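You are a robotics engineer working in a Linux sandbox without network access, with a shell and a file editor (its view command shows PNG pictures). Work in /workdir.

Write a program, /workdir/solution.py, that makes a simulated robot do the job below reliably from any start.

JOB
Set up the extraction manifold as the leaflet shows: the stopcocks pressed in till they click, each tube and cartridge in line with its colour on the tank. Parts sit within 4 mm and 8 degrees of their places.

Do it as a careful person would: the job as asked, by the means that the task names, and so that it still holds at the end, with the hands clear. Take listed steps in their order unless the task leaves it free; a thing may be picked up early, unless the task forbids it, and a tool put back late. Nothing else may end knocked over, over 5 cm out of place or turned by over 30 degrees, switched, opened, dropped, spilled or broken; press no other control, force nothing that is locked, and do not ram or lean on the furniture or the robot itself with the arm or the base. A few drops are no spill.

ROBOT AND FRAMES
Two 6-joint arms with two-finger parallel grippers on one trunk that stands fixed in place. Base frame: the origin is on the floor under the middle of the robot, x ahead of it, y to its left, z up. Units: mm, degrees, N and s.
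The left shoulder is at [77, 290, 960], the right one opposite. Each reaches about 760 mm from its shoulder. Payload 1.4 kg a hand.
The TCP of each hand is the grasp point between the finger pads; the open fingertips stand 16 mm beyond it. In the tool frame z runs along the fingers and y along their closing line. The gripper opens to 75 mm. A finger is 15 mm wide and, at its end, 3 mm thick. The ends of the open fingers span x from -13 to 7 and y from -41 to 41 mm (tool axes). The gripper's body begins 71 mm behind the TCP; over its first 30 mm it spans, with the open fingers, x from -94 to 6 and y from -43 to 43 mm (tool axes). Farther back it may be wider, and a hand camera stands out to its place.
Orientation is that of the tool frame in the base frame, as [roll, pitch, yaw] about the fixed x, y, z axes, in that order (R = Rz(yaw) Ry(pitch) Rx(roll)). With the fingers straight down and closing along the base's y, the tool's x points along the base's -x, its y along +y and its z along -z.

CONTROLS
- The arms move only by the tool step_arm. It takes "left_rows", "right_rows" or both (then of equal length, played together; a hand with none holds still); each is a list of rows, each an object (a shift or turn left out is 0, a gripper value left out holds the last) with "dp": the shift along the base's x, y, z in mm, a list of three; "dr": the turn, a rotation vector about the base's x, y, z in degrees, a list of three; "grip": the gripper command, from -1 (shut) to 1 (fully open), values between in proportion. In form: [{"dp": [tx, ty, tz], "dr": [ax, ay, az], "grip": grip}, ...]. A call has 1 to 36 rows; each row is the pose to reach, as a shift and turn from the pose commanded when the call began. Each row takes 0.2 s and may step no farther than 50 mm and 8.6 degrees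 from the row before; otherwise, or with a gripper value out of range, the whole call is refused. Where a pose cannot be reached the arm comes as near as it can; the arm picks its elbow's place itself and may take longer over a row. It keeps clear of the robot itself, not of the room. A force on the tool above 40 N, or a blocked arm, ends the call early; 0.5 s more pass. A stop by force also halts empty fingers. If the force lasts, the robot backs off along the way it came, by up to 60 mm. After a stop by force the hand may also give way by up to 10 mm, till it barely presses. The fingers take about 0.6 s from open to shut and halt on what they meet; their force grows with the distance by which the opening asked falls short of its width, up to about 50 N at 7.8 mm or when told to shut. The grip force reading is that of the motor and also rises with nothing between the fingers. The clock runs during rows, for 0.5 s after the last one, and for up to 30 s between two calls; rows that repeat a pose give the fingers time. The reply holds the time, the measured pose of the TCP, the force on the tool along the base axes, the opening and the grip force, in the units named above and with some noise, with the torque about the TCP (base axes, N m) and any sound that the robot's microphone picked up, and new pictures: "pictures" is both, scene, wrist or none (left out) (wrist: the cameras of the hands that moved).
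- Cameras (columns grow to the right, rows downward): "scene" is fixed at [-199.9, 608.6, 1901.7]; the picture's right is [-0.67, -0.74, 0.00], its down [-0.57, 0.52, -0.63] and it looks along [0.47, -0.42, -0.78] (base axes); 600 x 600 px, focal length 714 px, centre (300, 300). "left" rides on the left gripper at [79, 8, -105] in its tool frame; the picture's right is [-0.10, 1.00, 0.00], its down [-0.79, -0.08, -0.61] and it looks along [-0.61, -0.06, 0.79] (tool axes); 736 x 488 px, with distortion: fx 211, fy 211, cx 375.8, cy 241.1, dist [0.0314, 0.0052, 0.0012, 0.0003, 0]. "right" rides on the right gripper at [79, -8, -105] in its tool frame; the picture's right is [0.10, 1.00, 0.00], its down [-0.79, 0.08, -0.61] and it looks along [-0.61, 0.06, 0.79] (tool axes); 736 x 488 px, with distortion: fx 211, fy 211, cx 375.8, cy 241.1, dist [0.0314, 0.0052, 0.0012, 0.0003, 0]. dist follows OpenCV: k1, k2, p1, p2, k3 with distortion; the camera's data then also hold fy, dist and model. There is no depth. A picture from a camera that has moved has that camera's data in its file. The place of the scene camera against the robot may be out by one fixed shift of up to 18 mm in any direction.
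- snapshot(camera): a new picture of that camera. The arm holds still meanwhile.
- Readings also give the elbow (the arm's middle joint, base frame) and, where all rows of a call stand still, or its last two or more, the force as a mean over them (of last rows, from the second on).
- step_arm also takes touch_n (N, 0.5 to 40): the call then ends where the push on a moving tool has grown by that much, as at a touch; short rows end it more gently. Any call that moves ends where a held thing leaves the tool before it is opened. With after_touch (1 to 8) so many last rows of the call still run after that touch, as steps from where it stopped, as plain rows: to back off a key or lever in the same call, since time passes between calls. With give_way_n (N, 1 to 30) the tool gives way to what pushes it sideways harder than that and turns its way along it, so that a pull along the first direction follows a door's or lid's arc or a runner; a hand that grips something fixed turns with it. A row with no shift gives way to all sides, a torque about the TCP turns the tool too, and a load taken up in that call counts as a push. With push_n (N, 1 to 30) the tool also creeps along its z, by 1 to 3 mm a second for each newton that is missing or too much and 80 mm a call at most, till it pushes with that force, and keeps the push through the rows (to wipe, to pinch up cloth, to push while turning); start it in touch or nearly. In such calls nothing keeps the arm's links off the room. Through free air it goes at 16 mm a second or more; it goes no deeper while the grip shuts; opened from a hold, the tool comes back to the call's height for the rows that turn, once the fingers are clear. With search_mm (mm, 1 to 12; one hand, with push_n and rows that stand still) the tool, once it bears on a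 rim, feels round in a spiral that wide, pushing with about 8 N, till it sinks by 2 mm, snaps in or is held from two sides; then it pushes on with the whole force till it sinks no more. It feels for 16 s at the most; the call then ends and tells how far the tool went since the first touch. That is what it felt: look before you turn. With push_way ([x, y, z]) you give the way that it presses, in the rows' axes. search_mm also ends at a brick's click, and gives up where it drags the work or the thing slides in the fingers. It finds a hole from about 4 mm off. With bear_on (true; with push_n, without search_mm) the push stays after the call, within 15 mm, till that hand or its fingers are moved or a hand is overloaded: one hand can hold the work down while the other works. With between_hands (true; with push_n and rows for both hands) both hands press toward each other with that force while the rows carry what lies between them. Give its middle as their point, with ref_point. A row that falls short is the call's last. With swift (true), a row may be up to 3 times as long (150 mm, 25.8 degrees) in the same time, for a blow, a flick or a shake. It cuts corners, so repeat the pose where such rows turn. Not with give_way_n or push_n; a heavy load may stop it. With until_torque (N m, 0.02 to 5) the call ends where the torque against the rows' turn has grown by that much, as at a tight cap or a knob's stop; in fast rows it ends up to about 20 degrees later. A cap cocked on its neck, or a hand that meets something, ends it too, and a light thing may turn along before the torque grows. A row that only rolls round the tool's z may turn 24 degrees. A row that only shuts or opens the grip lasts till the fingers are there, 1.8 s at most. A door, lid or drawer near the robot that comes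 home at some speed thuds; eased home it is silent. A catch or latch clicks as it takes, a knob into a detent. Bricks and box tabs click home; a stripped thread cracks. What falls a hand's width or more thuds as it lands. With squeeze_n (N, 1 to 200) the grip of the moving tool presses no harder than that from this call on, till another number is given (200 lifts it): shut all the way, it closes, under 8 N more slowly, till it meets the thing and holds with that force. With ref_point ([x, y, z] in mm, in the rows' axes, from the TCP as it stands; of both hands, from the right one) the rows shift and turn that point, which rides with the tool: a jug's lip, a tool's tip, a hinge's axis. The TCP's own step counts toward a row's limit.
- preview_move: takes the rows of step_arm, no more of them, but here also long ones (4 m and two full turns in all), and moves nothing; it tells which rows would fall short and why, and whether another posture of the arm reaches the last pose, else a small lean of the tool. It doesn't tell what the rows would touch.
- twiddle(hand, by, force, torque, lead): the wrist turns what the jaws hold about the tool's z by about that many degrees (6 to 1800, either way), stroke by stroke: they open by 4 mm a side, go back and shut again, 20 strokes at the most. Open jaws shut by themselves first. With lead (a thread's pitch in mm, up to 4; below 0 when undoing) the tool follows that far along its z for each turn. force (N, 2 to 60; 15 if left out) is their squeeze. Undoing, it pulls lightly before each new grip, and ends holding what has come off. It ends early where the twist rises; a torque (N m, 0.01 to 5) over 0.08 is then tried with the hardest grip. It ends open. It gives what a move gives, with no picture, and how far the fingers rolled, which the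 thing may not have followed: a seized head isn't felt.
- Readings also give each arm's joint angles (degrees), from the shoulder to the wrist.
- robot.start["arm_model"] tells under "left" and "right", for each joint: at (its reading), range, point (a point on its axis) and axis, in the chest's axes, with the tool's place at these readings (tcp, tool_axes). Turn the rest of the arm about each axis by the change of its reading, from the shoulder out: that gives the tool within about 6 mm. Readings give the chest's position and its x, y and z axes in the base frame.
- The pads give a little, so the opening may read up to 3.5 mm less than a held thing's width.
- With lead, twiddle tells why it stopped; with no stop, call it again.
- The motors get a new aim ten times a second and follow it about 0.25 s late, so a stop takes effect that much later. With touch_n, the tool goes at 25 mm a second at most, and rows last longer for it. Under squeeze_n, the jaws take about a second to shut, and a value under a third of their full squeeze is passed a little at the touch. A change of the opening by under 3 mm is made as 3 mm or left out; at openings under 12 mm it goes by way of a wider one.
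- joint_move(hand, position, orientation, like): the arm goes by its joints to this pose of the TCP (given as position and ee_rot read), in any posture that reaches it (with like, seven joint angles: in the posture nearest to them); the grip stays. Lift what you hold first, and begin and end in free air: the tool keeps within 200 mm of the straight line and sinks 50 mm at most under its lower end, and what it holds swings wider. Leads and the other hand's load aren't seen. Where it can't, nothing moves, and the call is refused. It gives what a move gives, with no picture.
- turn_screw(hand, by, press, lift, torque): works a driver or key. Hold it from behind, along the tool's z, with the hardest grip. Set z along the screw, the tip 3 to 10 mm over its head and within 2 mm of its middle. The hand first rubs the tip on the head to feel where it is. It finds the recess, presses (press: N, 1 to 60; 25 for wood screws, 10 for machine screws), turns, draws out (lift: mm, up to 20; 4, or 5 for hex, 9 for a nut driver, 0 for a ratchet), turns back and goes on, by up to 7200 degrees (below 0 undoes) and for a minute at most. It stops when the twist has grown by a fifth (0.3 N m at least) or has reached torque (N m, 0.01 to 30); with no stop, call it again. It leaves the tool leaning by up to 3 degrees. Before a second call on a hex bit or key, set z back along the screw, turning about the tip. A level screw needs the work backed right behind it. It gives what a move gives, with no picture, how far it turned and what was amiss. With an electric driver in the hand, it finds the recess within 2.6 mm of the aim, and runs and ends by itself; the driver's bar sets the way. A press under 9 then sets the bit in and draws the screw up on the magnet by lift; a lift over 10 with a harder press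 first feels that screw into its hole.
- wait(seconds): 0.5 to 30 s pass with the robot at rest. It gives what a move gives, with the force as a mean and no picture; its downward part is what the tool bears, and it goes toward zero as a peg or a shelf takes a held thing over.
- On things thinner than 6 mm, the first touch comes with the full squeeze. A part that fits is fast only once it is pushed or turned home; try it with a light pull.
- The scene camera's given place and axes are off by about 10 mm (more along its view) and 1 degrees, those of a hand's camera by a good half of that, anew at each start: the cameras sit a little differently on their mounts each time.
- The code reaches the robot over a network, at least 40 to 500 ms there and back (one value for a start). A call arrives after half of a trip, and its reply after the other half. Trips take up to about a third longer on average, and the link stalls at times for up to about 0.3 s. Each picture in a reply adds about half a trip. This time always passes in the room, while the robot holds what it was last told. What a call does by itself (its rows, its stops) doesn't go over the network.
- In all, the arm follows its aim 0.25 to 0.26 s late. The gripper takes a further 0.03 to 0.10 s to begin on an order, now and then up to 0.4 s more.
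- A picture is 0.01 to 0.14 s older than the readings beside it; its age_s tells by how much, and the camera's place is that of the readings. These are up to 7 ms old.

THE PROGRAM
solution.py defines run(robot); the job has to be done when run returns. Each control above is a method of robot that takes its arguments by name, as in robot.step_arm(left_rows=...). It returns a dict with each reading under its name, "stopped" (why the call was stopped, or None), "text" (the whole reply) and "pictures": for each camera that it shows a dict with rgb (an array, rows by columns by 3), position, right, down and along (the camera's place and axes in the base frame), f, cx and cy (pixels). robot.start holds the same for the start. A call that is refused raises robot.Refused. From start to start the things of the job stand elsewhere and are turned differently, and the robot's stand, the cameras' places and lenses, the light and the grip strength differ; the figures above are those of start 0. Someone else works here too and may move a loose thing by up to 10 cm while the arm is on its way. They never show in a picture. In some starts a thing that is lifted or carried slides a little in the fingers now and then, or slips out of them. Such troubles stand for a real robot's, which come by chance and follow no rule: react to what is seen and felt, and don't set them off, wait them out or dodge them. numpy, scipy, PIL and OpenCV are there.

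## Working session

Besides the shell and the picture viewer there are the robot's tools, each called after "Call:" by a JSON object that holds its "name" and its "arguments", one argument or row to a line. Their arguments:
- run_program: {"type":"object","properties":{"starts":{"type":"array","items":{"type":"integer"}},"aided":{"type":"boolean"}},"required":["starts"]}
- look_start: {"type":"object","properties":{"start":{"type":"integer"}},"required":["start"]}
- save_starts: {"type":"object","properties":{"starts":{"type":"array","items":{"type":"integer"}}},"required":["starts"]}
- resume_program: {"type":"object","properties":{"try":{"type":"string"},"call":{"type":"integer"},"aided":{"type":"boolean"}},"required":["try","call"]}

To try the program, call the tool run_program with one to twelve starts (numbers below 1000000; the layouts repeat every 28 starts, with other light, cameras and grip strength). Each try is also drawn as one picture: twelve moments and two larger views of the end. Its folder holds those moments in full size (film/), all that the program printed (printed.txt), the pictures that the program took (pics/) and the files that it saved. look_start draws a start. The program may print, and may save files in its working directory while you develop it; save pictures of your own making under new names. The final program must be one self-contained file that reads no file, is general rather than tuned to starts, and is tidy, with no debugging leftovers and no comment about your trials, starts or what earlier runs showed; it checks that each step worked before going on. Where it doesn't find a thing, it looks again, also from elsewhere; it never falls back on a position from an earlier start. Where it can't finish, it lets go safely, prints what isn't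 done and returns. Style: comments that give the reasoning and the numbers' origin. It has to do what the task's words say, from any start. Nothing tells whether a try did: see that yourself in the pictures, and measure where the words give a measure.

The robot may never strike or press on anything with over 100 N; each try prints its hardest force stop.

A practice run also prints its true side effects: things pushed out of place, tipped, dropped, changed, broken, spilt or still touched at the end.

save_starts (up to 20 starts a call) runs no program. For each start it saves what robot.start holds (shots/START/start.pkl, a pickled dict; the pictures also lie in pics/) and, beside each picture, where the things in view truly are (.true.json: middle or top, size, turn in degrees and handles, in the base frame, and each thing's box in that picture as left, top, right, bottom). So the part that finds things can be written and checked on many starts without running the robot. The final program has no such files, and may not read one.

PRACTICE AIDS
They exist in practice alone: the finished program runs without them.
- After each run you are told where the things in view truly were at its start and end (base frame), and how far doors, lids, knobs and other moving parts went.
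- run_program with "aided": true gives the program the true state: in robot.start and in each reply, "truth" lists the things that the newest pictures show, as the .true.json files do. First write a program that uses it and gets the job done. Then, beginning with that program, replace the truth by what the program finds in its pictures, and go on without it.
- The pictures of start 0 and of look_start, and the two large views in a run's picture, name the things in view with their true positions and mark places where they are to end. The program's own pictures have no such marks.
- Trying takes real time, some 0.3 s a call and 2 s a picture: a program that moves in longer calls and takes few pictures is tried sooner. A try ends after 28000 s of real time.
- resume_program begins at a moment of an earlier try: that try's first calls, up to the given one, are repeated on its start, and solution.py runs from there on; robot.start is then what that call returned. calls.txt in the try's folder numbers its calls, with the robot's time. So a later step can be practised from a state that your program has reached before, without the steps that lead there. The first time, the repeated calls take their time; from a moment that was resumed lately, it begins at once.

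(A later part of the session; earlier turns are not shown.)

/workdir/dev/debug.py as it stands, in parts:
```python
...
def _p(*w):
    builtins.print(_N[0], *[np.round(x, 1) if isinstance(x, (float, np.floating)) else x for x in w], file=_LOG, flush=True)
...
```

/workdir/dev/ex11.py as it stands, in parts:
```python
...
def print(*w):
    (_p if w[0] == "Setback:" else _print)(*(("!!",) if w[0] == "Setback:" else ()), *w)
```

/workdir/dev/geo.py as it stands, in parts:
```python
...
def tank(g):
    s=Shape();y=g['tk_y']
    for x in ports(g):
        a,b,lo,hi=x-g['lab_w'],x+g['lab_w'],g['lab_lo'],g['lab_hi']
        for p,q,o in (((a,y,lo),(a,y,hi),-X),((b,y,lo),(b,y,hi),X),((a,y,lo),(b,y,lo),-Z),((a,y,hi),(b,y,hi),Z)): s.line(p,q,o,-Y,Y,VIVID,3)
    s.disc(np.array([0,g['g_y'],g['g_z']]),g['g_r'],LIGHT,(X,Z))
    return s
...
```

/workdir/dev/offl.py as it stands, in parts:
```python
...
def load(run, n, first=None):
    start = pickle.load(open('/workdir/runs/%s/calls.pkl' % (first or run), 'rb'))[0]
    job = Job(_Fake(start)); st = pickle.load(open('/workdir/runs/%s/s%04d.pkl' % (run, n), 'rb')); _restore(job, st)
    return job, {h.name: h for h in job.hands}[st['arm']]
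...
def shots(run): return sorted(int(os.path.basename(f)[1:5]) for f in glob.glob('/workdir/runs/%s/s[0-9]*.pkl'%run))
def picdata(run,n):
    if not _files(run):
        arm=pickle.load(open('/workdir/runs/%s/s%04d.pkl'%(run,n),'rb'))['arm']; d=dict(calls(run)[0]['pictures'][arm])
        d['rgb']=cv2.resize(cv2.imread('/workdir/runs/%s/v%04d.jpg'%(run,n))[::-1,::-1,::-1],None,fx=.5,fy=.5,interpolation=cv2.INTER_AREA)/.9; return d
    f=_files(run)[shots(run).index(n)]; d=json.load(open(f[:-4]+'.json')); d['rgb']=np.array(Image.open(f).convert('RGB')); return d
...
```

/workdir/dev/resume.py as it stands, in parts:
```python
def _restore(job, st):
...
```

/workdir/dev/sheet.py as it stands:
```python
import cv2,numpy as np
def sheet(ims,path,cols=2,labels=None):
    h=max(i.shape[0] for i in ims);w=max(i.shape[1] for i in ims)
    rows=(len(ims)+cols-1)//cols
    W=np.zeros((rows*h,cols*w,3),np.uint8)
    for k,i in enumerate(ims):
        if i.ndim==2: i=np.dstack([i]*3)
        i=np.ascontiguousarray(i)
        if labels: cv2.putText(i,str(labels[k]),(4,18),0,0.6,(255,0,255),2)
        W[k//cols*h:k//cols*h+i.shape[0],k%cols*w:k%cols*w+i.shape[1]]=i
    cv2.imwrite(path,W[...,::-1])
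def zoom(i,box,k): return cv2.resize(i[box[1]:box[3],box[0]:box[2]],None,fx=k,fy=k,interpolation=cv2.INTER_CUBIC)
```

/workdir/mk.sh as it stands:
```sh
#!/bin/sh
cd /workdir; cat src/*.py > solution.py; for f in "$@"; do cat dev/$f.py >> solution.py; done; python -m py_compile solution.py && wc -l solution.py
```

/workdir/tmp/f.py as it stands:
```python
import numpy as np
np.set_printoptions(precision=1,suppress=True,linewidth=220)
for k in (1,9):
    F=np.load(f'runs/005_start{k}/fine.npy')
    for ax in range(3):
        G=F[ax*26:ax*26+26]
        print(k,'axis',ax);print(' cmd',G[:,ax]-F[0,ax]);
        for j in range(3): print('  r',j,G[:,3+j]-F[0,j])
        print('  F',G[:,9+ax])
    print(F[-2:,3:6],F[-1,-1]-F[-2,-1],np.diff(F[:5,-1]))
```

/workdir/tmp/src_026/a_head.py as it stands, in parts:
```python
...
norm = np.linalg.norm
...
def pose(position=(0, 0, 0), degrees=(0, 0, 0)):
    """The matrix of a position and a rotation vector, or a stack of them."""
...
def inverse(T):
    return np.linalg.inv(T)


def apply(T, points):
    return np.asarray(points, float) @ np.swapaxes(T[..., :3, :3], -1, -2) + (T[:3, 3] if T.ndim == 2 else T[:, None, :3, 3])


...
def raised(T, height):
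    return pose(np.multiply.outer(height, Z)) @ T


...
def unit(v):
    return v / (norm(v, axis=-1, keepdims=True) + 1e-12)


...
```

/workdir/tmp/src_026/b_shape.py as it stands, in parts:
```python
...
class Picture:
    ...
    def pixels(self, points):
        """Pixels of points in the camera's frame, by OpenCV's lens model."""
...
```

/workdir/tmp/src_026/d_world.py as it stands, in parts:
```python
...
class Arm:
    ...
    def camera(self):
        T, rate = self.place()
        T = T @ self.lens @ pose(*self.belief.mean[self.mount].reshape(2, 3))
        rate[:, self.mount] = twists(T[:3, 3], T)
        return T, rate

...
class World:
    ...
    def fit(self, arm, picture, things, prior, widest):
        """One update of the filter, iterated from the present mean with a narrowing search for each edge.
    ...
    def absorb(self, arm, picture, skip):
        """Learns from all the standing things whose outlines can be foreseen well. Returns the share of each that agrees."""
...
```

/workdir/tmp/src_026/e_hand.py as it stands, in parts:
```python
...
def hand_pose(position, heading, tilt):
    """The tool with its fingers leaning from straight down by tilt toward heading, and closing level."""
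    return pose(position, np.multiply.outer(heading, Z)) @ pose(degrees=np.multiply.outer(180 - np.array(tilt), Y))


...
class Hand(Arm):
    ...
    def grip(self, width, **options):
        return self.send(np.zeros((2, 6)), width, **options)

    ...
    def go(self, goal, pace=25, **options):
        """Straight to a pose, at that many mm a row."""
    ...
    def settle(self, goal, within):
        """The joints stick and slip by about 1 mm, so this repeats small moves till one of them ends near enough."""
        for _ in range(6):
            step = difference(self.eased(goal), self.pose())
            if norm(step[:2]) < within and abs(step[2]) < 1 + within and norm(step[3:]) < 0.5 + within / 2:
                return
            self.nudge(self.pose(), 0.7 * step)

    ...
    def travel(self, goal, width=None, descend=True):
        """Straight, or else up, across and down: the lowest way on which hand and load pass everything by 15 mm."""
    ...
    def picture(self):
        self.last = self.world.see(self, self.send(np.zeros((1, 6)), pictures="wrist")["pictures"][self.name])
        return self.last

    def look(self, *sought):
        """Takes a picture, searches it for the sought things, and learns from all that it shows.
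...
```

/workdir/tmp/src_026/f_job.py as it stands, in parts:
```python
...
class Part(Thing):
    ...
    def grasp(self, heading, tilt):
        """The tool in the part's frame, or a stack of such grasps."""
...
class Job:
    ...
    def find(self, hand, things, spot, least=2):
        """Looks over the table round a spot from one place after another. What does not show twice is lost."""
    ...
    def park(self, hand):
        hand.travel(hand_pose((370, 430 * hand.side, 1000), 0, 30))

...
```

```bash
cd /workdir/dev; export OMP_NUM_THREADS=1 OPENBLAS_NUM_THREADS=1; for r in 112 115 116 117 120 121 123 130; do echo $r $(grep -A2 '\* release' ../runs/021_start$r/log.txt | grep "look" | tail -12 | sed 's/.*stopc [0-9.]* *//; s/cartr //' | tr '\n' ' ') $(grep -c EXTRA ../runs/021_start$r/log.txt); tail -7 ../runs/021_start$r/log.txt | grep cartridge | awk '{printf "%s ", $0}' | sed 's/cartridge \[[^]]*\]//g; s/  */ /g' | cut -c1-300; echo; done
```

```text
112 1.00 0.72 0.96 0.50 0.86 0.61 0.93 0.69 0.94 0.82 0.92 6
 [-0. 0.1 -0.8 0. -0.1 0. ] [-0.1 0.1 -0.7 -0.2 -0.2 0. ] [-0. 0. -0.7 -0.4 0. -0. ] [ 0.7 0.2 -0.7 -0. -0.5 -0. ] [-0.2 -0.2 -0.7 0. -0.2 -0. ] [ 0.1 0.2 -0.7 0.1 -0.1 0. ] 

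115 0.94 0.92 0.82 0.47 0.69 0.92 0.82 0.97 0.65 0.95 6
 [-0.2 -0.1 -0.7 0. -0.2 -0. ] [ 0.1 0.1 -0. -0.1 0.1 0. ] [-0.2 -0.2 -0.6 -0. -0.6 0. ] [-0.1 -0.3 -0.7 0.2 -0.3 0. ] [ 0.3 -0. -0.6 0. -0.4 -0. ] [ 0.1 -0.3 -0.6 -0.3 -0.3 -0. ] 

116 0.88 0.65 0.89 0.78 0.94 0.39 0.89 0.85 0.84 0.94 0.93 0.94 6
 [-0.1 -0. -0.6 0.2 -0.3 0. ] [-0.1 0.2 -0.7 0. -0.2 0. ] [ 0.2 -0.1 -0.6 0. -0.2 0. ] [-0.1 0.3 -0.6 -0.3 -0.3 -0. ] [-0.2 -0.3 -0.6 -0. -0.1 -0. ] [ 0.1 -0.3 -0.7 -0.1 0.1 -0. ] 

117 0.62 0.91 0.87 0.99 0.56 0.92 0.87 0.87 0.81 0.95 0.79 0.92 6
 [-0.3 -0. -0.7 0.1 -0.4 0. ] [-0.2 -0.1 -0.6 -0.1 -0.4 0. ] [-0. -0.2 -0.7 0.4 -0.2 0. ] [ 0.2 0.2 -0.6 0.3 -0.6 0. ] [ 0.2 -0.3 -0.6 0.1 -0.5 0. ] [-0.3 0.3 -0.7 0.3 0.1 -0. ] 

120 0.92 0.76 0.99 0.61 0.67 0.92 0.97 0.97 0.84 1.00 6
 [-0.1 0.2 -0.9 -0.5 0.4 0. ] [-0.2 -0. -0.7 -0. -0. 0. ] [ 0. 0.2 -0.7 0. -0.1 0. ] [ 0.3 -0.5 -0.8 -0.2 -0. -0. ] [ 0. 0.1 -0.7 -0.1 -0.2 0. ] [-0.2 -0.3 -0.6 0.4 -0.4 0. ] 

121 1.00 0.69 0.96 0.42 0.89 0.54 0.83 0.71 0.94 0.78 0.91 6
 [-0.2 0. -0.5 -0.1 -0.1 0. ] [-0.1 0.3 -0.7 -0.2 0. 0. ] [ 0.2 0.1 -0.5 0.5 -0.2 0. ] [-0.2 -0.3 -0.6 -0.1 -0.1 -0. ] [-0.2 0.2 -0.6 -0.2 -0.3 -0. ] [ 0.5 -0. -0.5 -0.1 0. -0. ] 

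123 0.86 0.89 0.69 0.94 0.44 0.97 0.62 0.87 0.76 0.97 0.85 0.95 6
 [-0.1 0.3 -0.6 -0. -0.3 0. ] [ 0.1 -0.3 -0.6 0. 0. 0. ] [ 0.3 -0.2 -0.7 0.1 -0.2 0. ] [ 0. 0.3 -0.7 -0. -0.1 0. ] [ 0. 0.2 -0.6 -0.2 -0.4 0. ] [ 0.2 0.1 -0.7 -0. -0.1 0. ] 

130 1.00 0.94 0.75 0.94 0.44 0.97 0.79 0.89 0.69 1.00 0.78 0.96 6
 [ 0.2 0.4 -0.6 0. -0.5 0. ] [-0.3 -0.4 -0.6 -0. 0. 0. ] [ 0.6 -0.5 -0.5 -0.1 -0.2 0. ] [-0. 0.2 -0.7 -0.1 -0.2 0. ] [-0.3 0.3 -0.7 -0.3 0. 0. ] [ 0. 0.4 -0.6 0.2 -0.1 -0. ] 
```

```bash
cd /workdir/dev; export OMP_NUM_THREADS=1 OPENBLAS_NUM_THREADS=1; cat > t47.py <<'E'
from offl import *
from sheet import sheet
ims=[];lab=[]
for r in sys.argv[1:]:
    n=shots(r)[-2]; d=picdata(r,n); ims.append(np.ascontiguousarray(d['rgb'][::-1,::-1][150:400,190:540])); lab.append(r[-3:]+':%d'%n)
sheet(ims,'/workdir/tmp/s0.png',4,lab)
E
python t47.py 021_start112 021_start115 021_start116 021_start117 021_start120 021_start121 021_start123 021_start130
```

```text
(no output)
```

View /workdir/tmp/s0.png

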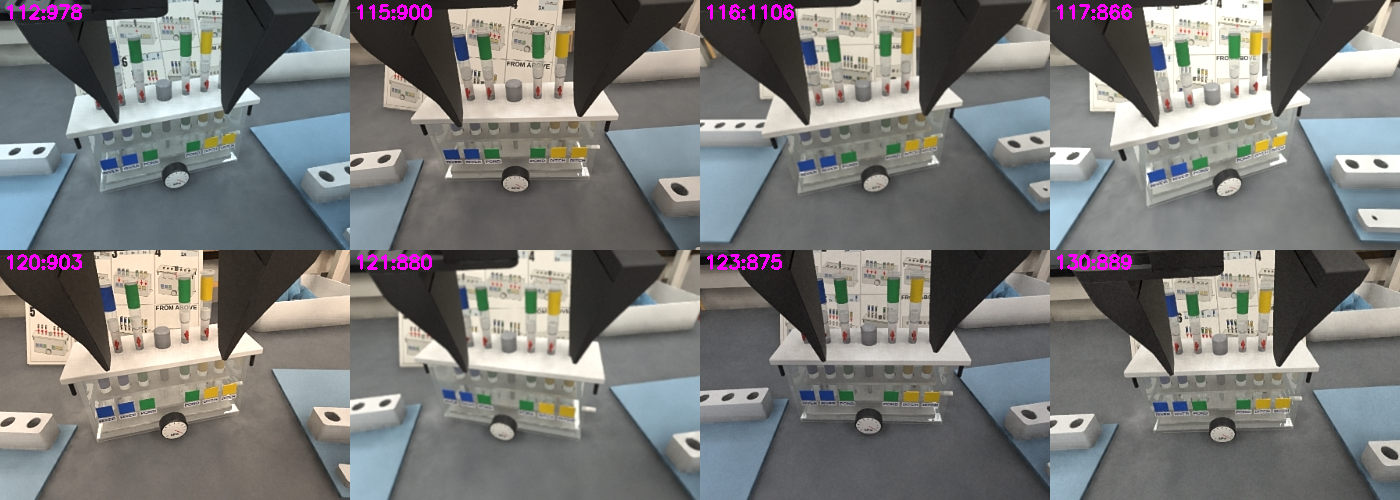

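```bash
cd /workdir; ls -t dev | head -30 | tr '\n' ' '; ls tmp | tr '\n' ' '; diff <(cat tmp/src_021/*.py) <(cat tmp/src_023/*.py) | grep -i "stick\|stuck\|pad" | cut -c1-200; for r in 112 115 116 117 120 121 123 130; do echo $r; grep -A3 '\* lower cartridge 0.8' runs/021_start$r/log.txt | grep step | sed 's/.*F \(\[[^]]*\]\) w \([0-9.]*\).*/\2/' | tr '\n' ' '; tail -1 runs/021_start$r/calls.txt | cut -c1-100; done
```

```text
t47.py t46.py t45.py t44.py t43.py rs.sh t42.py ex11.py t41.py t38.py t40.py t39.py t19.py resume.py debug.py t37.py t36.py ex10.py t34.py t35.py t33.py t32.py t31.py t30.py t29.py t28.py t27.py t26.py t25.py t24.py a.txt b.txt e1.py f.py gfit.pkl gfit3.pkl leaf.png lib.py m0.png m1.png m2.png new.txt new2.txt o1.txt o2.txt o_011_start0.png o_011_start12.png o_011_start5.png o_011_start8.png old.txt p_a0.txt p_a1.txt p_b0.txt p_b1.txt pa s0.png s1.png src_011 src_013 src_016 src_020 src_021 src_023 src_024 src_025 src_026 src_v1 v.py >         # A cartridge is held by its thin rim, which the full squeeze would sink into the pads till it sticks there.
112
35.1 35.1 34.8 34.8 35.1 35.1 35.6 35.6 34.8 34.8 34.8 34.8 981 1590.4 s step_arm
115
34.7 34.7 34.5 34.5 35.4 35.4 34.5 34.5 35.2 35.2 35.4 35.4 903 1509.4 s step_arm
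116
34.7 34.7 35.0 35.0 35.0 35.0 34.7 34.7 35.0 35.0 34.7 34.7 1109 2008.2 s step_arm
117
35.5 35.5 35.4 35.4 35.5 35.5 34.7 34.7 26.0 26.0 35.0 35.0 869 1771.5 s step_arm
120
35.1 35.1 34.8 34.8 34.8 34.8 35.1 35.1 34.8 34.8 35.1 35.1 906 1571.5 s step_arm
121
34.6 34.6 35.5 35.5 35.2 35.2 35.4 35.4 34.9 34.9 34.6 34.6 883 1482.0 s step_arm
123
35.2 35.2 34.8 34.8 35.2 35.2 34.8 34.8 34.6 34.6 34.6 34.6 878 1480.5 s step_arm
130
34.8 34.8 34.8 34.8 34.8 34.8 35.1 35.1 35.5 35.5 35.1 35.1 892 1558.5 s step_arm
```

```bash
cd /workdir/dev; export OMP_NUM_THREADS=1 OPENBLAS_NUM_THREADS=1; cat > t48.py <<'E'
from offl import *
from sheet import sheet
ims=[];lab=[]
for r in sys.argv[1:]:
    for l in open('/workdir/runs/%s/log.txt'%r):
        if '* lower cartridge 0.8' in l:
            n=int(l.split()[0]); m=min(s for s in shots(r) if s>n); d=picdata(r,m)
            ims.append(np.ascontiguousarray(d['rgb'][::-1,::-1][170:370,260:460])); lab.append(r[-3:]+':%d'%m)
sheet(ims,'/workdir/tmp/s0.png',6,lab)
E
python t48.py 021_start115 021_start117 021_start120 021_start121 021_start130
```

```text
(no output)
```

View /workdir/tmp/s0.png

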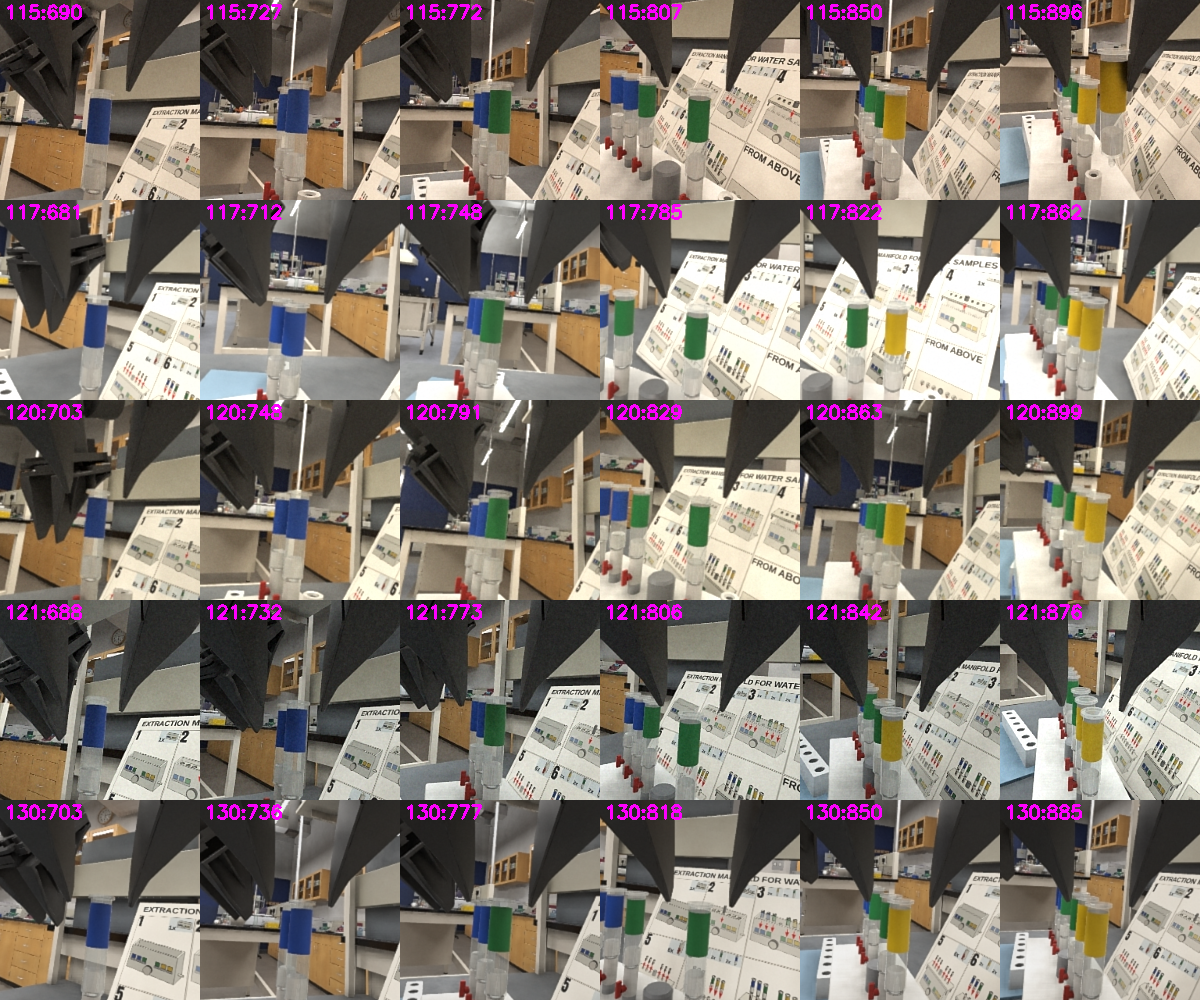

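```bash
cd /workdir; cat > dev/ex12.py <<'E'


def _run(robot):
    job = Job(robot); h = job.right; b = job.cartridge_board
    job.find(h, (b, job.rack, job.tank), (510, -300), 3)
    rng = np.random.default_rng(int(abs(job.tank.pose()[1, 3]) * 1000))
    part = job.cartridges[-1]
    for k in range(56):
        if k % 14 == 0:
            tilt = (40, 60, 45, 55)[k // 14]
            h.travel(raised(part.pose() @ part.grasp(150, tilt), 38), 35); job.look([h])
        x, z = rng.uniform(-11, 3), rng.uniform(-7, 8); sq = int(rng.choice([20, 200]))
        g = hand_pose(74 * Z, 150, tilt) @ pose((-x, 0, -z))
        h.go(part.pose() @ g, 6); h.look(); h.settle(part.pose() @ g, 1.5)
        h.grip(0, squeeze_n=sq); w = h.width; rim = apply(inverse(h.pose()) @ part.pose(), 74 * Z)
        h.go(raised(h.pose(), 14), 6); w2 = h.width
        h.grip(35); n = _N[0] + 1
        pic = h.picture(); _, tally = job.world.fit(h, pic, [part], job.world.belief.mean.copy(), 2) if 0 else (0, {})
        sh = job.world.absorb(h, pic, [])
        _p("* grip", k, tilt, sq, rim[0], rim[2], w, w2, "share %.2f" % sh.get(part, -1), n)
        if k % 14 == 13: h.go(h.pose() @ pose(-40 * Z), 6)
    job.park(h)
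E
./mk.sh debug ex12
```

```text
1869 solution.py
```

Call:
{"name": "run_program", "arguments": {
  "starts": [0,1,3,4,5,7]
}}

```text
start 0: the program ran to its end; ended at 616 s after 410 calls; force stops 1, the hardest at 40 N; side effects: none; picture: runs/027_start0/film.png
truly, at the start (base frame, mm): manifold tank middle [533.0, 38.0, 802.0], turned -81.0 degrees; manifold rack middle [570.0, -256.0, 803.0], turned -84.0 degrees; manifold lid middle [428.0, 374.0, 780.0], turned -95.0 degrees; collection tube middle [548.0, 304.0, 798.0], turned -95.0 degrees; collection tube middle [557.0, 424.0, 798.0], turned -95.0 degrees; collection tube middle [560.0, 464.0, 798.0], turned -95.0 degrees; collection tube middle [551.0, 344.0, 798.0], turned -95.0 degrees; collection tube middle [544.0, 264.0, 798.0], turned -95.0 degrees; collection tube middle [554.0, 384.0, 798.0], turned -95.0 degrees; extraction cartridge middle [459.0, -247.0, 785.0], turned -84.0 degrees; extraction cartridge middle [471.0, -367.0, 785.0], turned -84.0 degrees; extraction cartridge middle [463.0, -287.0, 785.0], turned -84.0 degrees; extraction cartridge middle [450.0, -168.0, 785.0], turned -84.0 degrees; extraction cartridge middle [454.0, -208.0, 785.0], turned -84.0 degrees; extraction cartridge middle [467.0, -327.0, 785.0], turned -84.0 degrees; stopcock middle [382.0, -175.0, 768.0], turned -84.0 degrees
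truly, at the end (base frame, mm): manifold tank middle [533.0, 38.0, 802.0], turned -81.0 degrees; manifold rack middle [570.0, -253.0, 803.0], turned -85.0 degrees; manifold lid middle [428.0, 374.0, 780.0], turned -95.0 degrees; collection tube middle [548.0, 304.0, 798.0], turned -95.0 degrees; collection tube middle [557.0, 424.0, 798.0], turned -95.0 degrees; collection tube middle [560.0, 464.0, 798.0], turned -95.0 degrees; collection tube middle [551.0, 344.0, 798.0], turned -95.0 degrees; collection tube middle [544.0, 264.0, 798.0], turned -95.0 degrees; collection tube middle [554.0, 384.0, 798.0], turned -95.0 degrees; extraction cartridge middle [460.0, -247.0, 786.0], turned -80.0 degrees; extraction cartridge middle [473.0, -366.0, 786.0], turned -84.0 degrees; extraction cartridge middle [463.0, -287.0, 786.0], turned -80.0 degrees; extraction cartridge middle [451.0, -166.0, 785.0], turned -84.0 degrees; extraction cartridge middle [456.0, -207.0, 786.0], turned -77.0 degrees; extraction cartridge middle [467.0, -326.0, 786.0], turned -84.0 degrees; stopcock middle [383.0, -173.0, 768.0], turned -83.0 degrees
real 641

start 1: the program ran to its end; ended at 546 s after 396 calls; force stops 0; side effects: none; picture: runs/027_start1/film.png
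truly, at the start (base frame, mm): manifold tank middle [529.0, 29.0, 802.0], turned -89.0 degrees; manifold rack middle [554.0, -263.0, 803.0], turned -88.0 degrees; manifold lid middle [416.0, 339.0, 780.0], turned -83.0 degrees; collection tube middle [547.0, 295.0, 798.0], turned -83.0 degrees; collection tube middle [532.0, 414.0, 798.0], turned -83.0 degrees; collection tube middle [527.0, 454.0, 798.0], turned -83.0 degrees; collection tube middle [542.0, 335.0, 798.0], turned -83.0 degrees; collection tube middle [552.0, 255.0, 798.0], turned -83.0 degrees; collection tube middle [537.0, 374.0, 798.0], turned -83.0 degrees; extraction cartridge middle [444.0, -246.0, 785.0], turned -88.0 degrees; extraction cartridge middle [447.0, -366.0, 785.0], turned -88.0 degrees; extraction cartridge middle [445.0, -286.0, 785.0], turned -88.0 degrees; extraction cartridge middle [442.0, -166.0, 785.0], turned -88.0 degrees; extraction cartridge middle [443.0, -206.0, 785.0], turned -88.0 degrees; extraction cartridge middle [446.0, -326.0, 785.0], turned -88.0 degrees; stopcock middle [373.0, -168.0, 768.0], turned -88.0 degrees
truly, at the end (base frame, mm): manifold tank middle [529.0, 29.0, 802.0], turned -89.0 degrees; manifold rack middle [554.0, -263.0, 803.0], turned -88.0 degrees; manifold lid middle [416.0, 339.0, 780.0], turned -83.0 degrees; collection tube middle [547.0, 295.0, 798.0], turned -83.0 degrees; collection tube middle [532.0, 414.0, 798.0], turned -83.0 degrees; collection tube middle [527.0, 454.0, 798.0], turned -83.0 degrees; collection tube middle [542.0, 335.0, 798.0], turned -83.0 degrees; collection tube middle [552.0, 255.0, 798.0], turned -83.0 degrees; collection tube middle [537.0, 374.0, 798.0], turned -83.0 degrees; extraction cartridge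 middle [444.0, -246.0, 785.0], turned -88.0 degrees; extraction cartridge middle [448.0, -367.0, 785.0], turned -78.0 degrees; extraction cartridge middle [445.0, -286.0, 785.0], turned -88.0 degrees; extraction cartridge middle [442.0, -166.0, 785.0], turned -88.0 degrees; extraction cartridge middle [443.0, -206.0, 785.0], turned -88.0 degrees; extraction cartridge middle [446.0, -326.0, 785.0], turned -88.0 degrees; stopcock middle [373.0, -168.0, 768.0], turned -88.0 degrees
real 598

start 3: the program ran to its end; ended at 529 s after 396 calls; force stops 0; side effects: none; picture: runs/027_start3/film.png
truly, at the start (base frame, mm): manifold tank middle [535.0, 50.0, 802.0], turned -96.0 degrees; manifold rack middle [550.0, -246.0, 803.0], turned -91.0 degrees; manifold lid middle [409.0, 365.0, 780.0], turned -89.0 degrees; collection tube middle [535.0, 307.0, 798.0], turned -89.0 degrees; collection tube middle [533.0, 427.0, 798.0], turned -89.0 degrees; collection tube middle [533.0, 467.0, 798.0], turned -89.0 degrees; collection tube middle [535.0, 347.0, 798.0], turned -89.0 degrees; collection tube middle [536.0, 267.0, 798.0], turned -89.0 degrees; collection tube middle [534.0, 387.0, 798.0], turned -89.0 degrees; extraction cartridge middle [440.0, -225.0, 785.0], turned -91.0 degrees; extraction cartridge middle [439.0, -345.0, 785.0], turned -91.0 degrees; extraction cartridge middle [440.0, -265.0, 785.0], turned -91.0 degrees; extraction cartridge middle [441.0, -145.0, 785.0], turned -91.0 degrees; extraction cartridge middle [441.0, -185.0, 785.0], turned -91.0 degrees; extraction cartridge middle [440.0, -305.0, 785.0], turned -91.0 degrees; stopcock middle [372.0, -144.0, 768.0], turned -91.0 degrees
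truly, at the end (base frame, mm): manifold tank middle [535.0, 50.0, 802.0], turned -96.0 degrees; manifold rack middle [550.0, -246.0, 803.0], turned -91.0 degrees; manifold lid middle [409.0, 365.0, 780.0], turned -89.0 degrees; collection tube middle [535.0, 307.0, 798.0], turned -89.0 degrees; collection tube middle [533.0, 427.0, 798.0], turned -89.0 degrees; collection tube middle [533.0, 467.0, 798.0], turned -89.0 degrees; collection tube middle [535.0, 347.0, 798.0], turned -89.0 degrees; collection tube middle [536.0, 267.0, 798.0], turned -89.0 degrees; collection tube middle [534.0, 387.0, 798.0], turned -89.0 degrees; extraction cartridge middle [440.0, -225.0, 785.0], turned -91.0 degrees; extraction cartridge middle [424.0, -462.0, 748.0], turned -4.0 degrees; extraction cartridge middle [440.0, -265.0, 785.0], turned -91.0 degrees; extraction cartridge middle [441.0, -145.0, 785.0], turned -91.0 degrees; extraction cartridge middle [441.0, -185.0, 785.0], turned -91.0 degrees; extraction cartridge middle [440.0, -305.0, 785.0], turned -91.0 degrees; stopcock middle [372.0, -144.0, 768.0], turned -91.0 degrees
real 496

start 4: the program ran to its end; ended at 530 s after 409 calls; force stops 0; side effects: none; picture: runs/027_start4/film.png
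truly, at the start (base frame, mm): manifold tank middle [505.0, 6.0, 802.0], turned -81.0 degrees; manifold rack middle [615.0, -305.0, 803.0], turned -82.0 degrees; manifold lid middle [467.0, 332.0, 780.0], turned -96.0 degrees; collection tube middle [585.0, 259.0, 798.0], turned -96.0 degrees; collection tube middle [598.0, 378.0, 798.0], turned -96.0 degrees; collection tube middle [602.0, 418.0, 798.0], turned -96.0 degrees; collection tube middle [589.0, 299.0, 798.0], turned -96.0 degrees; collection tube middle [581.0, 219.0, 798.0], turned -96.0 degrees; collection tube middle [593.0, 338.0, 798.0], turned -96.0 degrees; extraction cartridge middle [504.0, -300.0, 785.0], turned -82.0 degrees; extraction cartridge middle [520.0, -419.0, 785.0], turned -82.0 degrees; extraction cartridge middle [509.0, -340.0, 785.0], turned -82.0 degrees; extraction cartridge middle [493.0, -221.0, 785.0], turned -82.0 degrees; extraction cartridge middle [498.0, -261.0, 785.0], turned -82.0 degrees; extraction cartridge middle [515.0, -380.0, 785.0], turned -82.0 degrees; stopcock middle [424.0, -231.0, 768.0], turned -82.0 degrees
truly, at the end (base frame, mm): manifold tank middle [505.0, 6.0, 802.0], turned -81.0 degrees; manifold rack middle [615.0, -305.0, 803.0], turned -82.0 degrees; manifold lid middle [467.0, 332.0, 780.0], turned -96.0 degrees; collection tube middle [585.0, 259.0, 798.0], turned -96.0 degrees; collection tube middle [598.0, 378.0, 798.0], turned -96.0 degrees; collection tube middle [602.0, 418.0, 798.0], turned -96.0 degrees; collection tube middle [589.0, 299.0, 798.0], turned -96.0 degrees; collection tube middle [581.0, 219.0, 798.0], turned -96.0 degrees; collection tube middle [593.0, 338.0, 798.0], turned -96.0 degrees; extraction cartridge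 middle [504.0, -300.0, 785.0], turned -82.0 degrees; extraction cartridge middle [521.0, -419.0, 786.0], turned -145.0 degrees; extraction cartridge middle [509.0, -340.0, 785.0], turned -82.0 degrees; extraction cartridge middle [493.0, -221.0, 785.0], turned -82.0 degrees; extraction cartridge middle [498.0, -261.0, 785.0], turned -82.0 degrees; extraction cartridge middle [515.0, -380.0, 785.0], turned -82.0 degrees; stopcock middle [424.0, -231.0, 768.0], turned -82.0 degrees
real 577

start 5: the program ran to its end; ended at 641 s after 385 calls; force stops 0; side effects: none; picture: runs/027_start5/film.png
truly, at the start (base frame, mm): manifold tank middle [513.0, 28.0, 802.0], turned -77.0 degrees; manifold rack middle [566.0, -269.0, 803.0], turned -95.0 degrees; manifold lid middle [421.0, 387.0, 780.0], turned -99.0 degrees; collection tube middle [536.0, 309.0, 798.0], turned -99.0 degrees; collection tube middle [554.0, 427.0, 798.0], turned -99.0 degrees; collection tube middle [560.0, 467.0, 798.0], turned -99.0 degrees; collection tube middle [542.0, 348.0, 798.0], turned -99.0 degrees; collection tube middle [530.0, 269.0, 798.0], turned -99.0 degrees; collection tube middle [548.0, 388.0, 798.0], turned -99.0 degrees; extraction cartridge middle [458.0, -239.0, 785.0], turned -95.0 degrees; extraction cartridge middle [447.0, -359.0, 785.0], turned -95.0 degrees; extraction cartridge middle [455.0, -279.0, 785.0], turned -95.0 degrees; extraction cartridge middle [466.0, -159.0, 785.0], turned -95.0 degrees; extraction cartridge middle [462.0, -199.0, 785.0], turned -95.0 degrees; extraction cartridge middle [451.0, -319.0, 785.0], turned -95.0 degrees; stopcock middle [397.0, -153.0, 768.0], turned -95.0 degrees
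truly, at the end (base frame, mm): manifold tank middle [513.0, 28.0, 802.0], turned -77.0 degrees; manifold rack middle [566.0, -269.0, 803.0], turned -95.0 degrees; manifold lid middle [421.0, 387.0, 780.0], turned -99.0 degrees; collection tube middle [536.0, 309.0, 798.0], turned -99.0 degrees; collection tube middle [554.0, 427.0, 798.0], turned -99.0 degrees; collection tube middle [560.0, 467.0, 798.0], turned -99.0 degrees; collection tube middle [542.0, 348.0, 798.0], turned -99.0 degrees; collection tube middle [530.0, 269.0, 798.0], turned -99.0 degrees; collection tube middle [548.0, 388.0, 798.0], turned -99.0 degrees; extraction cartridge middle [458.0, -239.0, 785.0], turned -95.0 degrees; extraction cartridge middle [446.0, -358.0, 785.0], turned -98.0 degrees; extraction cartridge middle [454.0, -279.0, 785.0], turned -95.0 degrees; extraction cartridge middle [466.0, -159.0, 785.0], turned -95.0 degrees; extraction cartridge middle [462.0, -199.0, 785.0], turned -95.0 degrees; extraction cartridge middle [451.0, -319.0, 785.0], turned -95.0 degrees; stopcock middle [397.0, -153.0, 768.0], turned -95.0 degrees
real 643

start 7: the program ran to its end; ended at 604 s after 390 calls; force stops 0; side effects: none; picture: runs/027_start7/film.png
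truly, at the start (base frame, mm): manifold tank middle [541.0, 49.0, 802.0], turned -84.0 degrees; manifold rack middle [562.0, -284.0, 803.0], turned -91.0 degrees; manifold lid middle [404.0, 364.0, 780.0], turned -90.0 degrees; collection tube middle [529.0, 304.0, 798.0], turned -90.0 degrees; collection tube middle [529.0, 424.0, 798.0], turned -90.0 degrees; collection tube middle [529.0, 464.0, 798.0], turned -90.0 degrees; collection tube middle [529.0, 344.0, 798.0], turned -90.0 degrees; collection tube middle [530.0, 264.0, 798.0], turned -90.0 degrees; collection tube middle [529.0, 384.0, 798.0], turned -90.0 degrees; extraction cartridge middle [453.0, -262.0, 785.0], turned -91.0 degrees; extraction cartridge middle [450.0, -382.0, 785.0], turned -91.0 degrees; extraction cartridge middle [452.0, -302.0, 785.0], turned -91.0 degrees; extraction cartridge middle [455.0, -182.0, 785.0], turned -91.0 degrees; extraction cartridge middle [454.0, -222.0, 785.0], turned -91.0 degrees; extraction cartridge middle [451.0, -342.0, 785.0], turned -91.0 degrees; stopcock middle [386.0, -180.0, 768.0], turned -91.0 degrees
truly, at the end (base frame, mm): manifold tank middle [541.0, 49.0, 802.0], turned -84.0 degrees; manifold rack middle [562.0, -284.0, 803.0], turned -91.0 degrees; manifold lid middle [404.0, 364.0, 780.0], turned -90.0 degrees; collection tube middle [529.0, 304.0, 798.0], turned -90.0 degrees; collection tube middle [529.0, 424.0, 798.0], turned -90.0 degrees; collection tube middle [529.0, 464.0, 798.0], turned -90.0 degrees; collection tube middle [529.0, 344.0, 798.0], turned -90.0 degrees; collection tube middle [530.0, 264.0, 798.0], turned -90.0 degrees; collection tube middle [529.0, 384.0, 798.0], turned -90.0 degrees; extraction cartridge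 middle [453.0, -262.0, 785.0], turned -91.0 degrees; extraction cartridge middle [449.0, -382.0, 785.0], turned -55.0 degrees; extraction cartridge middle [452.0, -302.0, 785.0], turned -91.0 degrees; extraction cartridge middle [455.0, -182.0, 785.0], turned -91.0 degrees; extraction cartridge middle [454.0, -222.0, 785.0], turned -91.0 degrees; extraction cartridge middle [451.0, -342.0, 785.0], turned -91.0 degrees; stopcock middle [386.0, -180.0, 768.0], turned -91.0 degrees
real 628
```

```bash
cd /workdir/dev; cat > t49.py <<'E'
import glob,numpy as np,cv2,sys
im=np.full((760,1400,3),255,np.uint8); R=[]
for f in sorted(glob.glob('/workdir/runs/%s_*/log.txt'%sys.argv[1])):
    for l in open(f):
        if '* grip' in l:
            w=l.split(); R.append((f.split('/')[-2][4:],int(w[3]),int(w[4]),int(w[5]),*map(float,w[6:10]),float(w[11]),int(w[12])))
for run,k,t,sq,x,z,w,w2,sh,n in R:
    if w<5: continue
    u=int(40+(x+13)*38)+(700 if sq>100 else 0); v=int(30+(z+9)*38)
    c=cv2.applyColorMap(np.uint8([[np.clip((w2-16)/3*255,0,255)]]),cv2.COLORMAP_JET)[0,0].tolist()
    cv2.circle(im,(u,v),7,c,-1); cv2.putText(im,'%.1f'%w2,(u+7,v+4),0,.35,(0,0,0))
    if sh<0.5: cv2.circle(im,(u,v),12,(255,0,255),2); print(run,k,t,sq,x,z,w,w2,sh,n)
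for o in (0,700):
    for x in range(-12,5,2): cv2.putText(im,str(x),(int(34+(x+13)*38)+o,15),0,.5,(0,0,255))
for z in range(-8,10,2): cv2.putText(im,str(z),(2,int(34+(z+9)*38)),0,.5,(0,0,255))
cv2.imwrite('/workdir/tmp/s0.png',im); print(len(R), [(r[0],r[1]) for r in R if r[6]<5][:3])
E
python t49.py 027 | head -50
```

```text
start0 4 40 20 -10.2 5.7 17.8 17.8 0.29 43
start0 8 40 200 -5.0 -6.1 17.2 17.2 0.44 71
start0 9 40 200 -3.2 3.5 17.9 17.9 0.21 78
start0 10 40 200 2.3 -4.4 17.3 17.3 0.35 85
start0 11 40 200 3.9 0.4 17.6 17.6 0.35 92
start0 12 40 200 -8.7 3.2 17.9 17.9 0.35 100
start0 18 60 200 -1.9 -2.8 17.3 17.2 0.18 143
start0 20 60 200 -2.4 -3.3 17.8 17.8 0.29 157
start0 24 60 20 -8.1 3.1 18.7 18.7 0.29 190
start0 25 60 20 3.3 -0.6 18.4 18.4 0.32 197
start0 26 60 200 -5.2 7.6 18.5 18.5 0.29 204
start0 27 60 200 -10.7 4.7 18.2 18.2 0.41 211
start0 28 45 20 -5.6 -5.8 17.9 17.8 0.26 222
start0 29 45 20 -4.6 6.5 19.0 19.0 0.47 229
start0 30 45 20 -1.3 -1.7 18.6 18.6 0.32 236
start0 33 45 200 -1.4 -1.4 18.2 18.2 0.12 255
start0 38 45 200 -9.4 -2.4 17.8 17.8 0.32 290
start0 40 45 20 -6.3 -5.0 17.5 17.5 0.26 303
start0 41 45 20 -9.6 4.8 18.2 18.2 0.38 310
start0 42 55 200 -4.2 3.6 18.0 18.0 0.38 319
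start1 2 40 200 -6.0 2.8 17.9 17.9 0.32 27
start1 3 40 200 -9.4 1.8 17.5 17.5 0.32 34
start1 4 40 20 0.1 4.6 17.9 17.9 0.35 41
start1 6 40 20 -6.8 3.1 17.9 17.9 0.24 55
start1 7 40 200 -4.0 -2.5 16.7 16.7 0.26 62
start1 10 40 20 -10.3 4.3 17.1 17.1 0.26 83
start1 15 60 20 -0.0 -2.5 16.7 16.7 0.44 121
start1 17 60 200 -3.4 -0.9 16.7 16.7 0.41 134
start1 18 60 20 -1.0 6.5 17.9 17.9 0.47 141
start1 20 60 20 -0.9 -6.5 16.3 16.3 0.35 154
start1 23 60 200 -4.3 3.0 17.9 17.9 0.29 174
start1 24 60 20 -0.3 5.9 18.2 18.2 0.24 180
start1 26 60 200 0.6 -2.3 17.1 17.1 0.29 193
start1 28 45 20 -4.9 -7.0 16.7 16.7 0.41 210
start1 29 45 20 -7.9 -6.6 16.7 17.1 0.35 216
start1 31 45 20 4.8 6.7 17.5 17.5 0.35 228
start1 33 45 20 -9.4 -2.4 16.7 16.7 0.26 242
start1 34 45 20 -2.2 4.2 17.9 17.9 0.44 248
start1 35 45 20 -3.3 2.6 17.9 17.9 0.29 255
start1 36 45 200 -6.1 -3.0 17.1 17.1 0.44 261
start1 37 45 200 3.2 2.5 17.1 17.1 0.32 267
start1 38 45 20 3.0 4.0 17.5 17.5 0.41 275
start1 39 45 200 1.1 7.5 17.1 17.1 0.35 282
start1 40 45 20 -3.2 -4.0 17.1 17.1 0.38 289
start1 42 55 20 -10.2 -3.2 16.7 16.7 0.24 306
start1 43 55 200 -10.4 -3.5 16.3 16.3 0.26 313
start1 49 55 200 -9.4 -2.0 16.7 16.7 0.32 354
start1 50 55 20 -5.8 -3.2 17.5 17.5 0.32 361
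start1 51 55 200 -7.7 0.8 17.5 17.5 0.29 367
start1 55 55 200 2.5 3.4 18.2 19.4 0.32 394
```

View /workdir/tmp/s0.png

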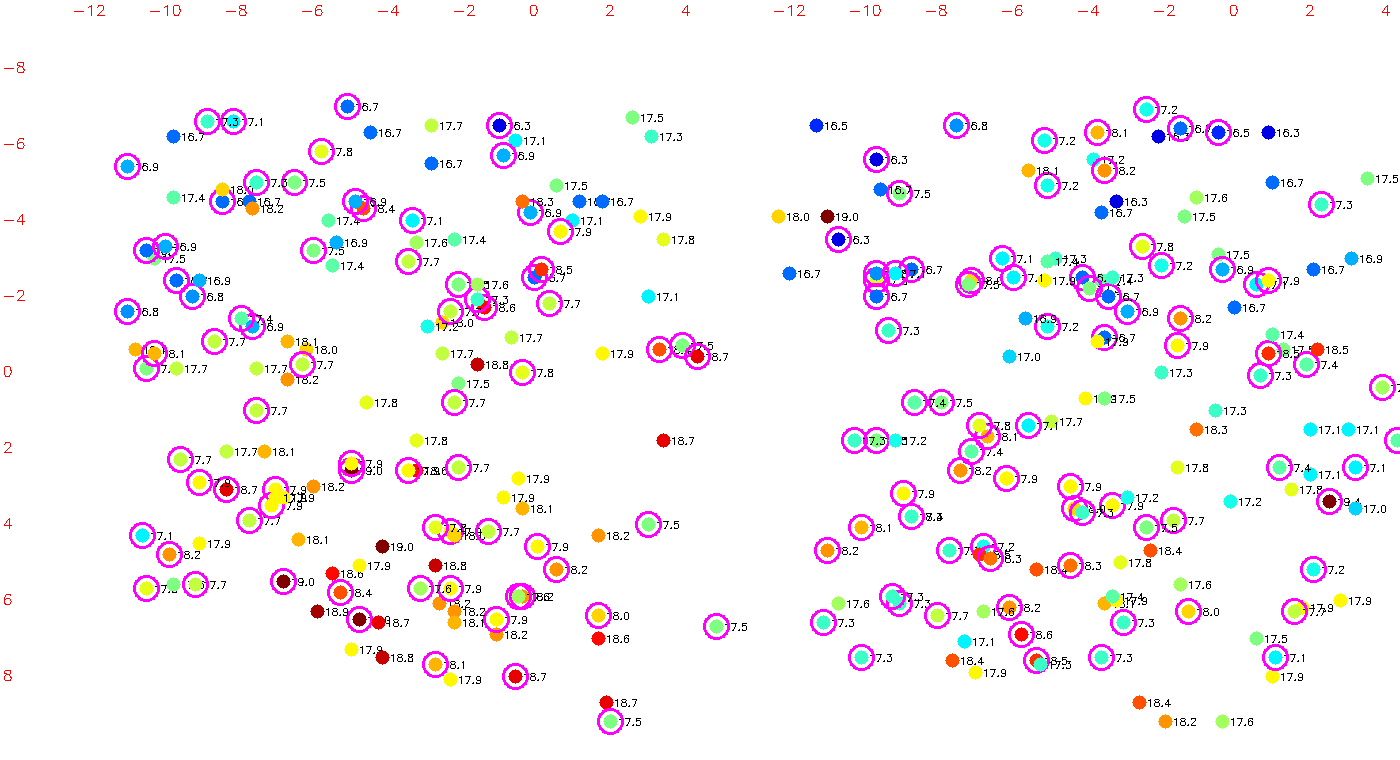

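```bash
cd /workdir/dev; export OMP_NUM_THREADS=1 OPENBLAS_NUM_THREADS=1; cat > t50.py <<'E'
from offl import *
from sheet import sheet
R=[]
for f in sorted(glob.glob('/workdir/runs/%s_*/log.txt'%sys.argv[1])):
    run=f.split('/')[-2]; job=None
    for l in open(f):
        if '* grip' in l:
            w=l.split(); n=int(w[12])
            if float(w[8])<5: continue
            if job is None: job,h=load(run,n)
            else: import offl; offl._restore(job,pickle.load(open('/workdir/runs/%s/s%04d.pkl'%(run,n),'rb')))
            d=picdata(run,n); pic=Picture(d); part=job.cartridges[-1]; back=inverse(h.camera()[0])
            P=pic.pixels(apply(back@part.pose(),[(0,0,39.2),(0,0,54),(0,0,69.5)])); u,v=P[1].round().astype(int)
            rgb=d['rgb'].astype(float); c=rgb[v-60:v+60,u-22:u+22]; ref=np.median(rgb[v-3:v+4,u-3:u+4].reshape(-1,3),0)
            m=(norm(unit(c)-unit(np.array([.2,.6,.25]) if 0 else ref),axis=2)<0.09)&(c.max(2)-c.min(2)>0.3*c.max(2))
            rows=np.flatnonzero(m.sum(1)>8)
            off=(rows.mean()-60) if len(rows) else 99
            R.append((off,run[-1],w[3:10],np.ascontiguousarray(d['rgb'][v-80:v+80,u-50:u+50][::-1,::-1])))
med={r:np.median([x[0] for x in R if x[1]==r]) for r in set(x[1] for x in R)}
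R.sort(key=lambda r:-abs(r[0]-med[r[1]]))
for i,r in enumerate(R[:28]): print(i,'%.0f'%(r[0]-med[r[1]]),r[1],*r[2])
sheet([r[3] for r in R[:28]],'/workdir/tmp/s0.png',14,[str(i) for i in range(28)])
E
python t50.py 027
```

```text
0 102 3 8 40 20 -8.2 -4.5 16.7 16.7
1 100 4 36 45 20 -10.7 -1.6 16.8 16.8
2 19 3 13 40 200 -8.5 -2.7 16.7 16.7
3 -6 4 2 40 20 -4.1 6.6 18.7 18.7
4 -5 4 0 40 20 3.9 -0.7 17.5 17.5
5 -4 0 10 40 200 2.3 -4.4 17.3 17.3
6 -4 4 1 40 200 -4.9 -4.9 17.2 17.2
7 -4 7 10 40 20 -2.6 7.7 18.1 18.1
8 -4 7 38 45 200 2.1 5.2 17.2 17.2
9 -4 5 7 40 20 0.4 -1.8 17.7 17.7
10 -4 5 13 40 20 1.0 -4.0 17.1 17.1
11 -4 0 9 40 200 -3.2 3.5 17.9 17.9
12 -4 0 11 40 200 3.9 0.4 17.6 17.6
13 -4 1 11 40 20 -2.7 -5.5 16.7 16.7
14 -4 4 7 40 20 -9.0 -2.0 16.8 16.8
15 -4 7 2 40 20 -2.1 -3.5 17.4 17.4
16 -4 7 11 40 200 -0.3 9.2 17.6 17.6
17 4 7 17 60 200 -3.6 -6.3 18.1 18.1
18 4 7 18 60 20 -7.4 -4.3 18.2 18.2
19 4 7 24 60 200 -3.4 -5.3 18.2 18.2
20 -3 5 9 40 200 3.1 -3.0 16.9 16.9
21 -3 0 1 40 200 1.8 6.2 17.9 17.9
22 -3 0 7 40 200 -1.4 5.6 17.6 17.6
23 -3 0 33 45 200 -1.4 -1.4 18.2 18.2
24 -3 0 36 45 20 0.6 -4.9 17.5 17.5
25 -3 1 12 40 200 -3.1 -4.5 16.3 16.3
26 -3 1 13 40 20 -2.0 0.3 17.5 17.5
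27 3 1 44 55 20 -9.5 5.6 17.5 17.5
```

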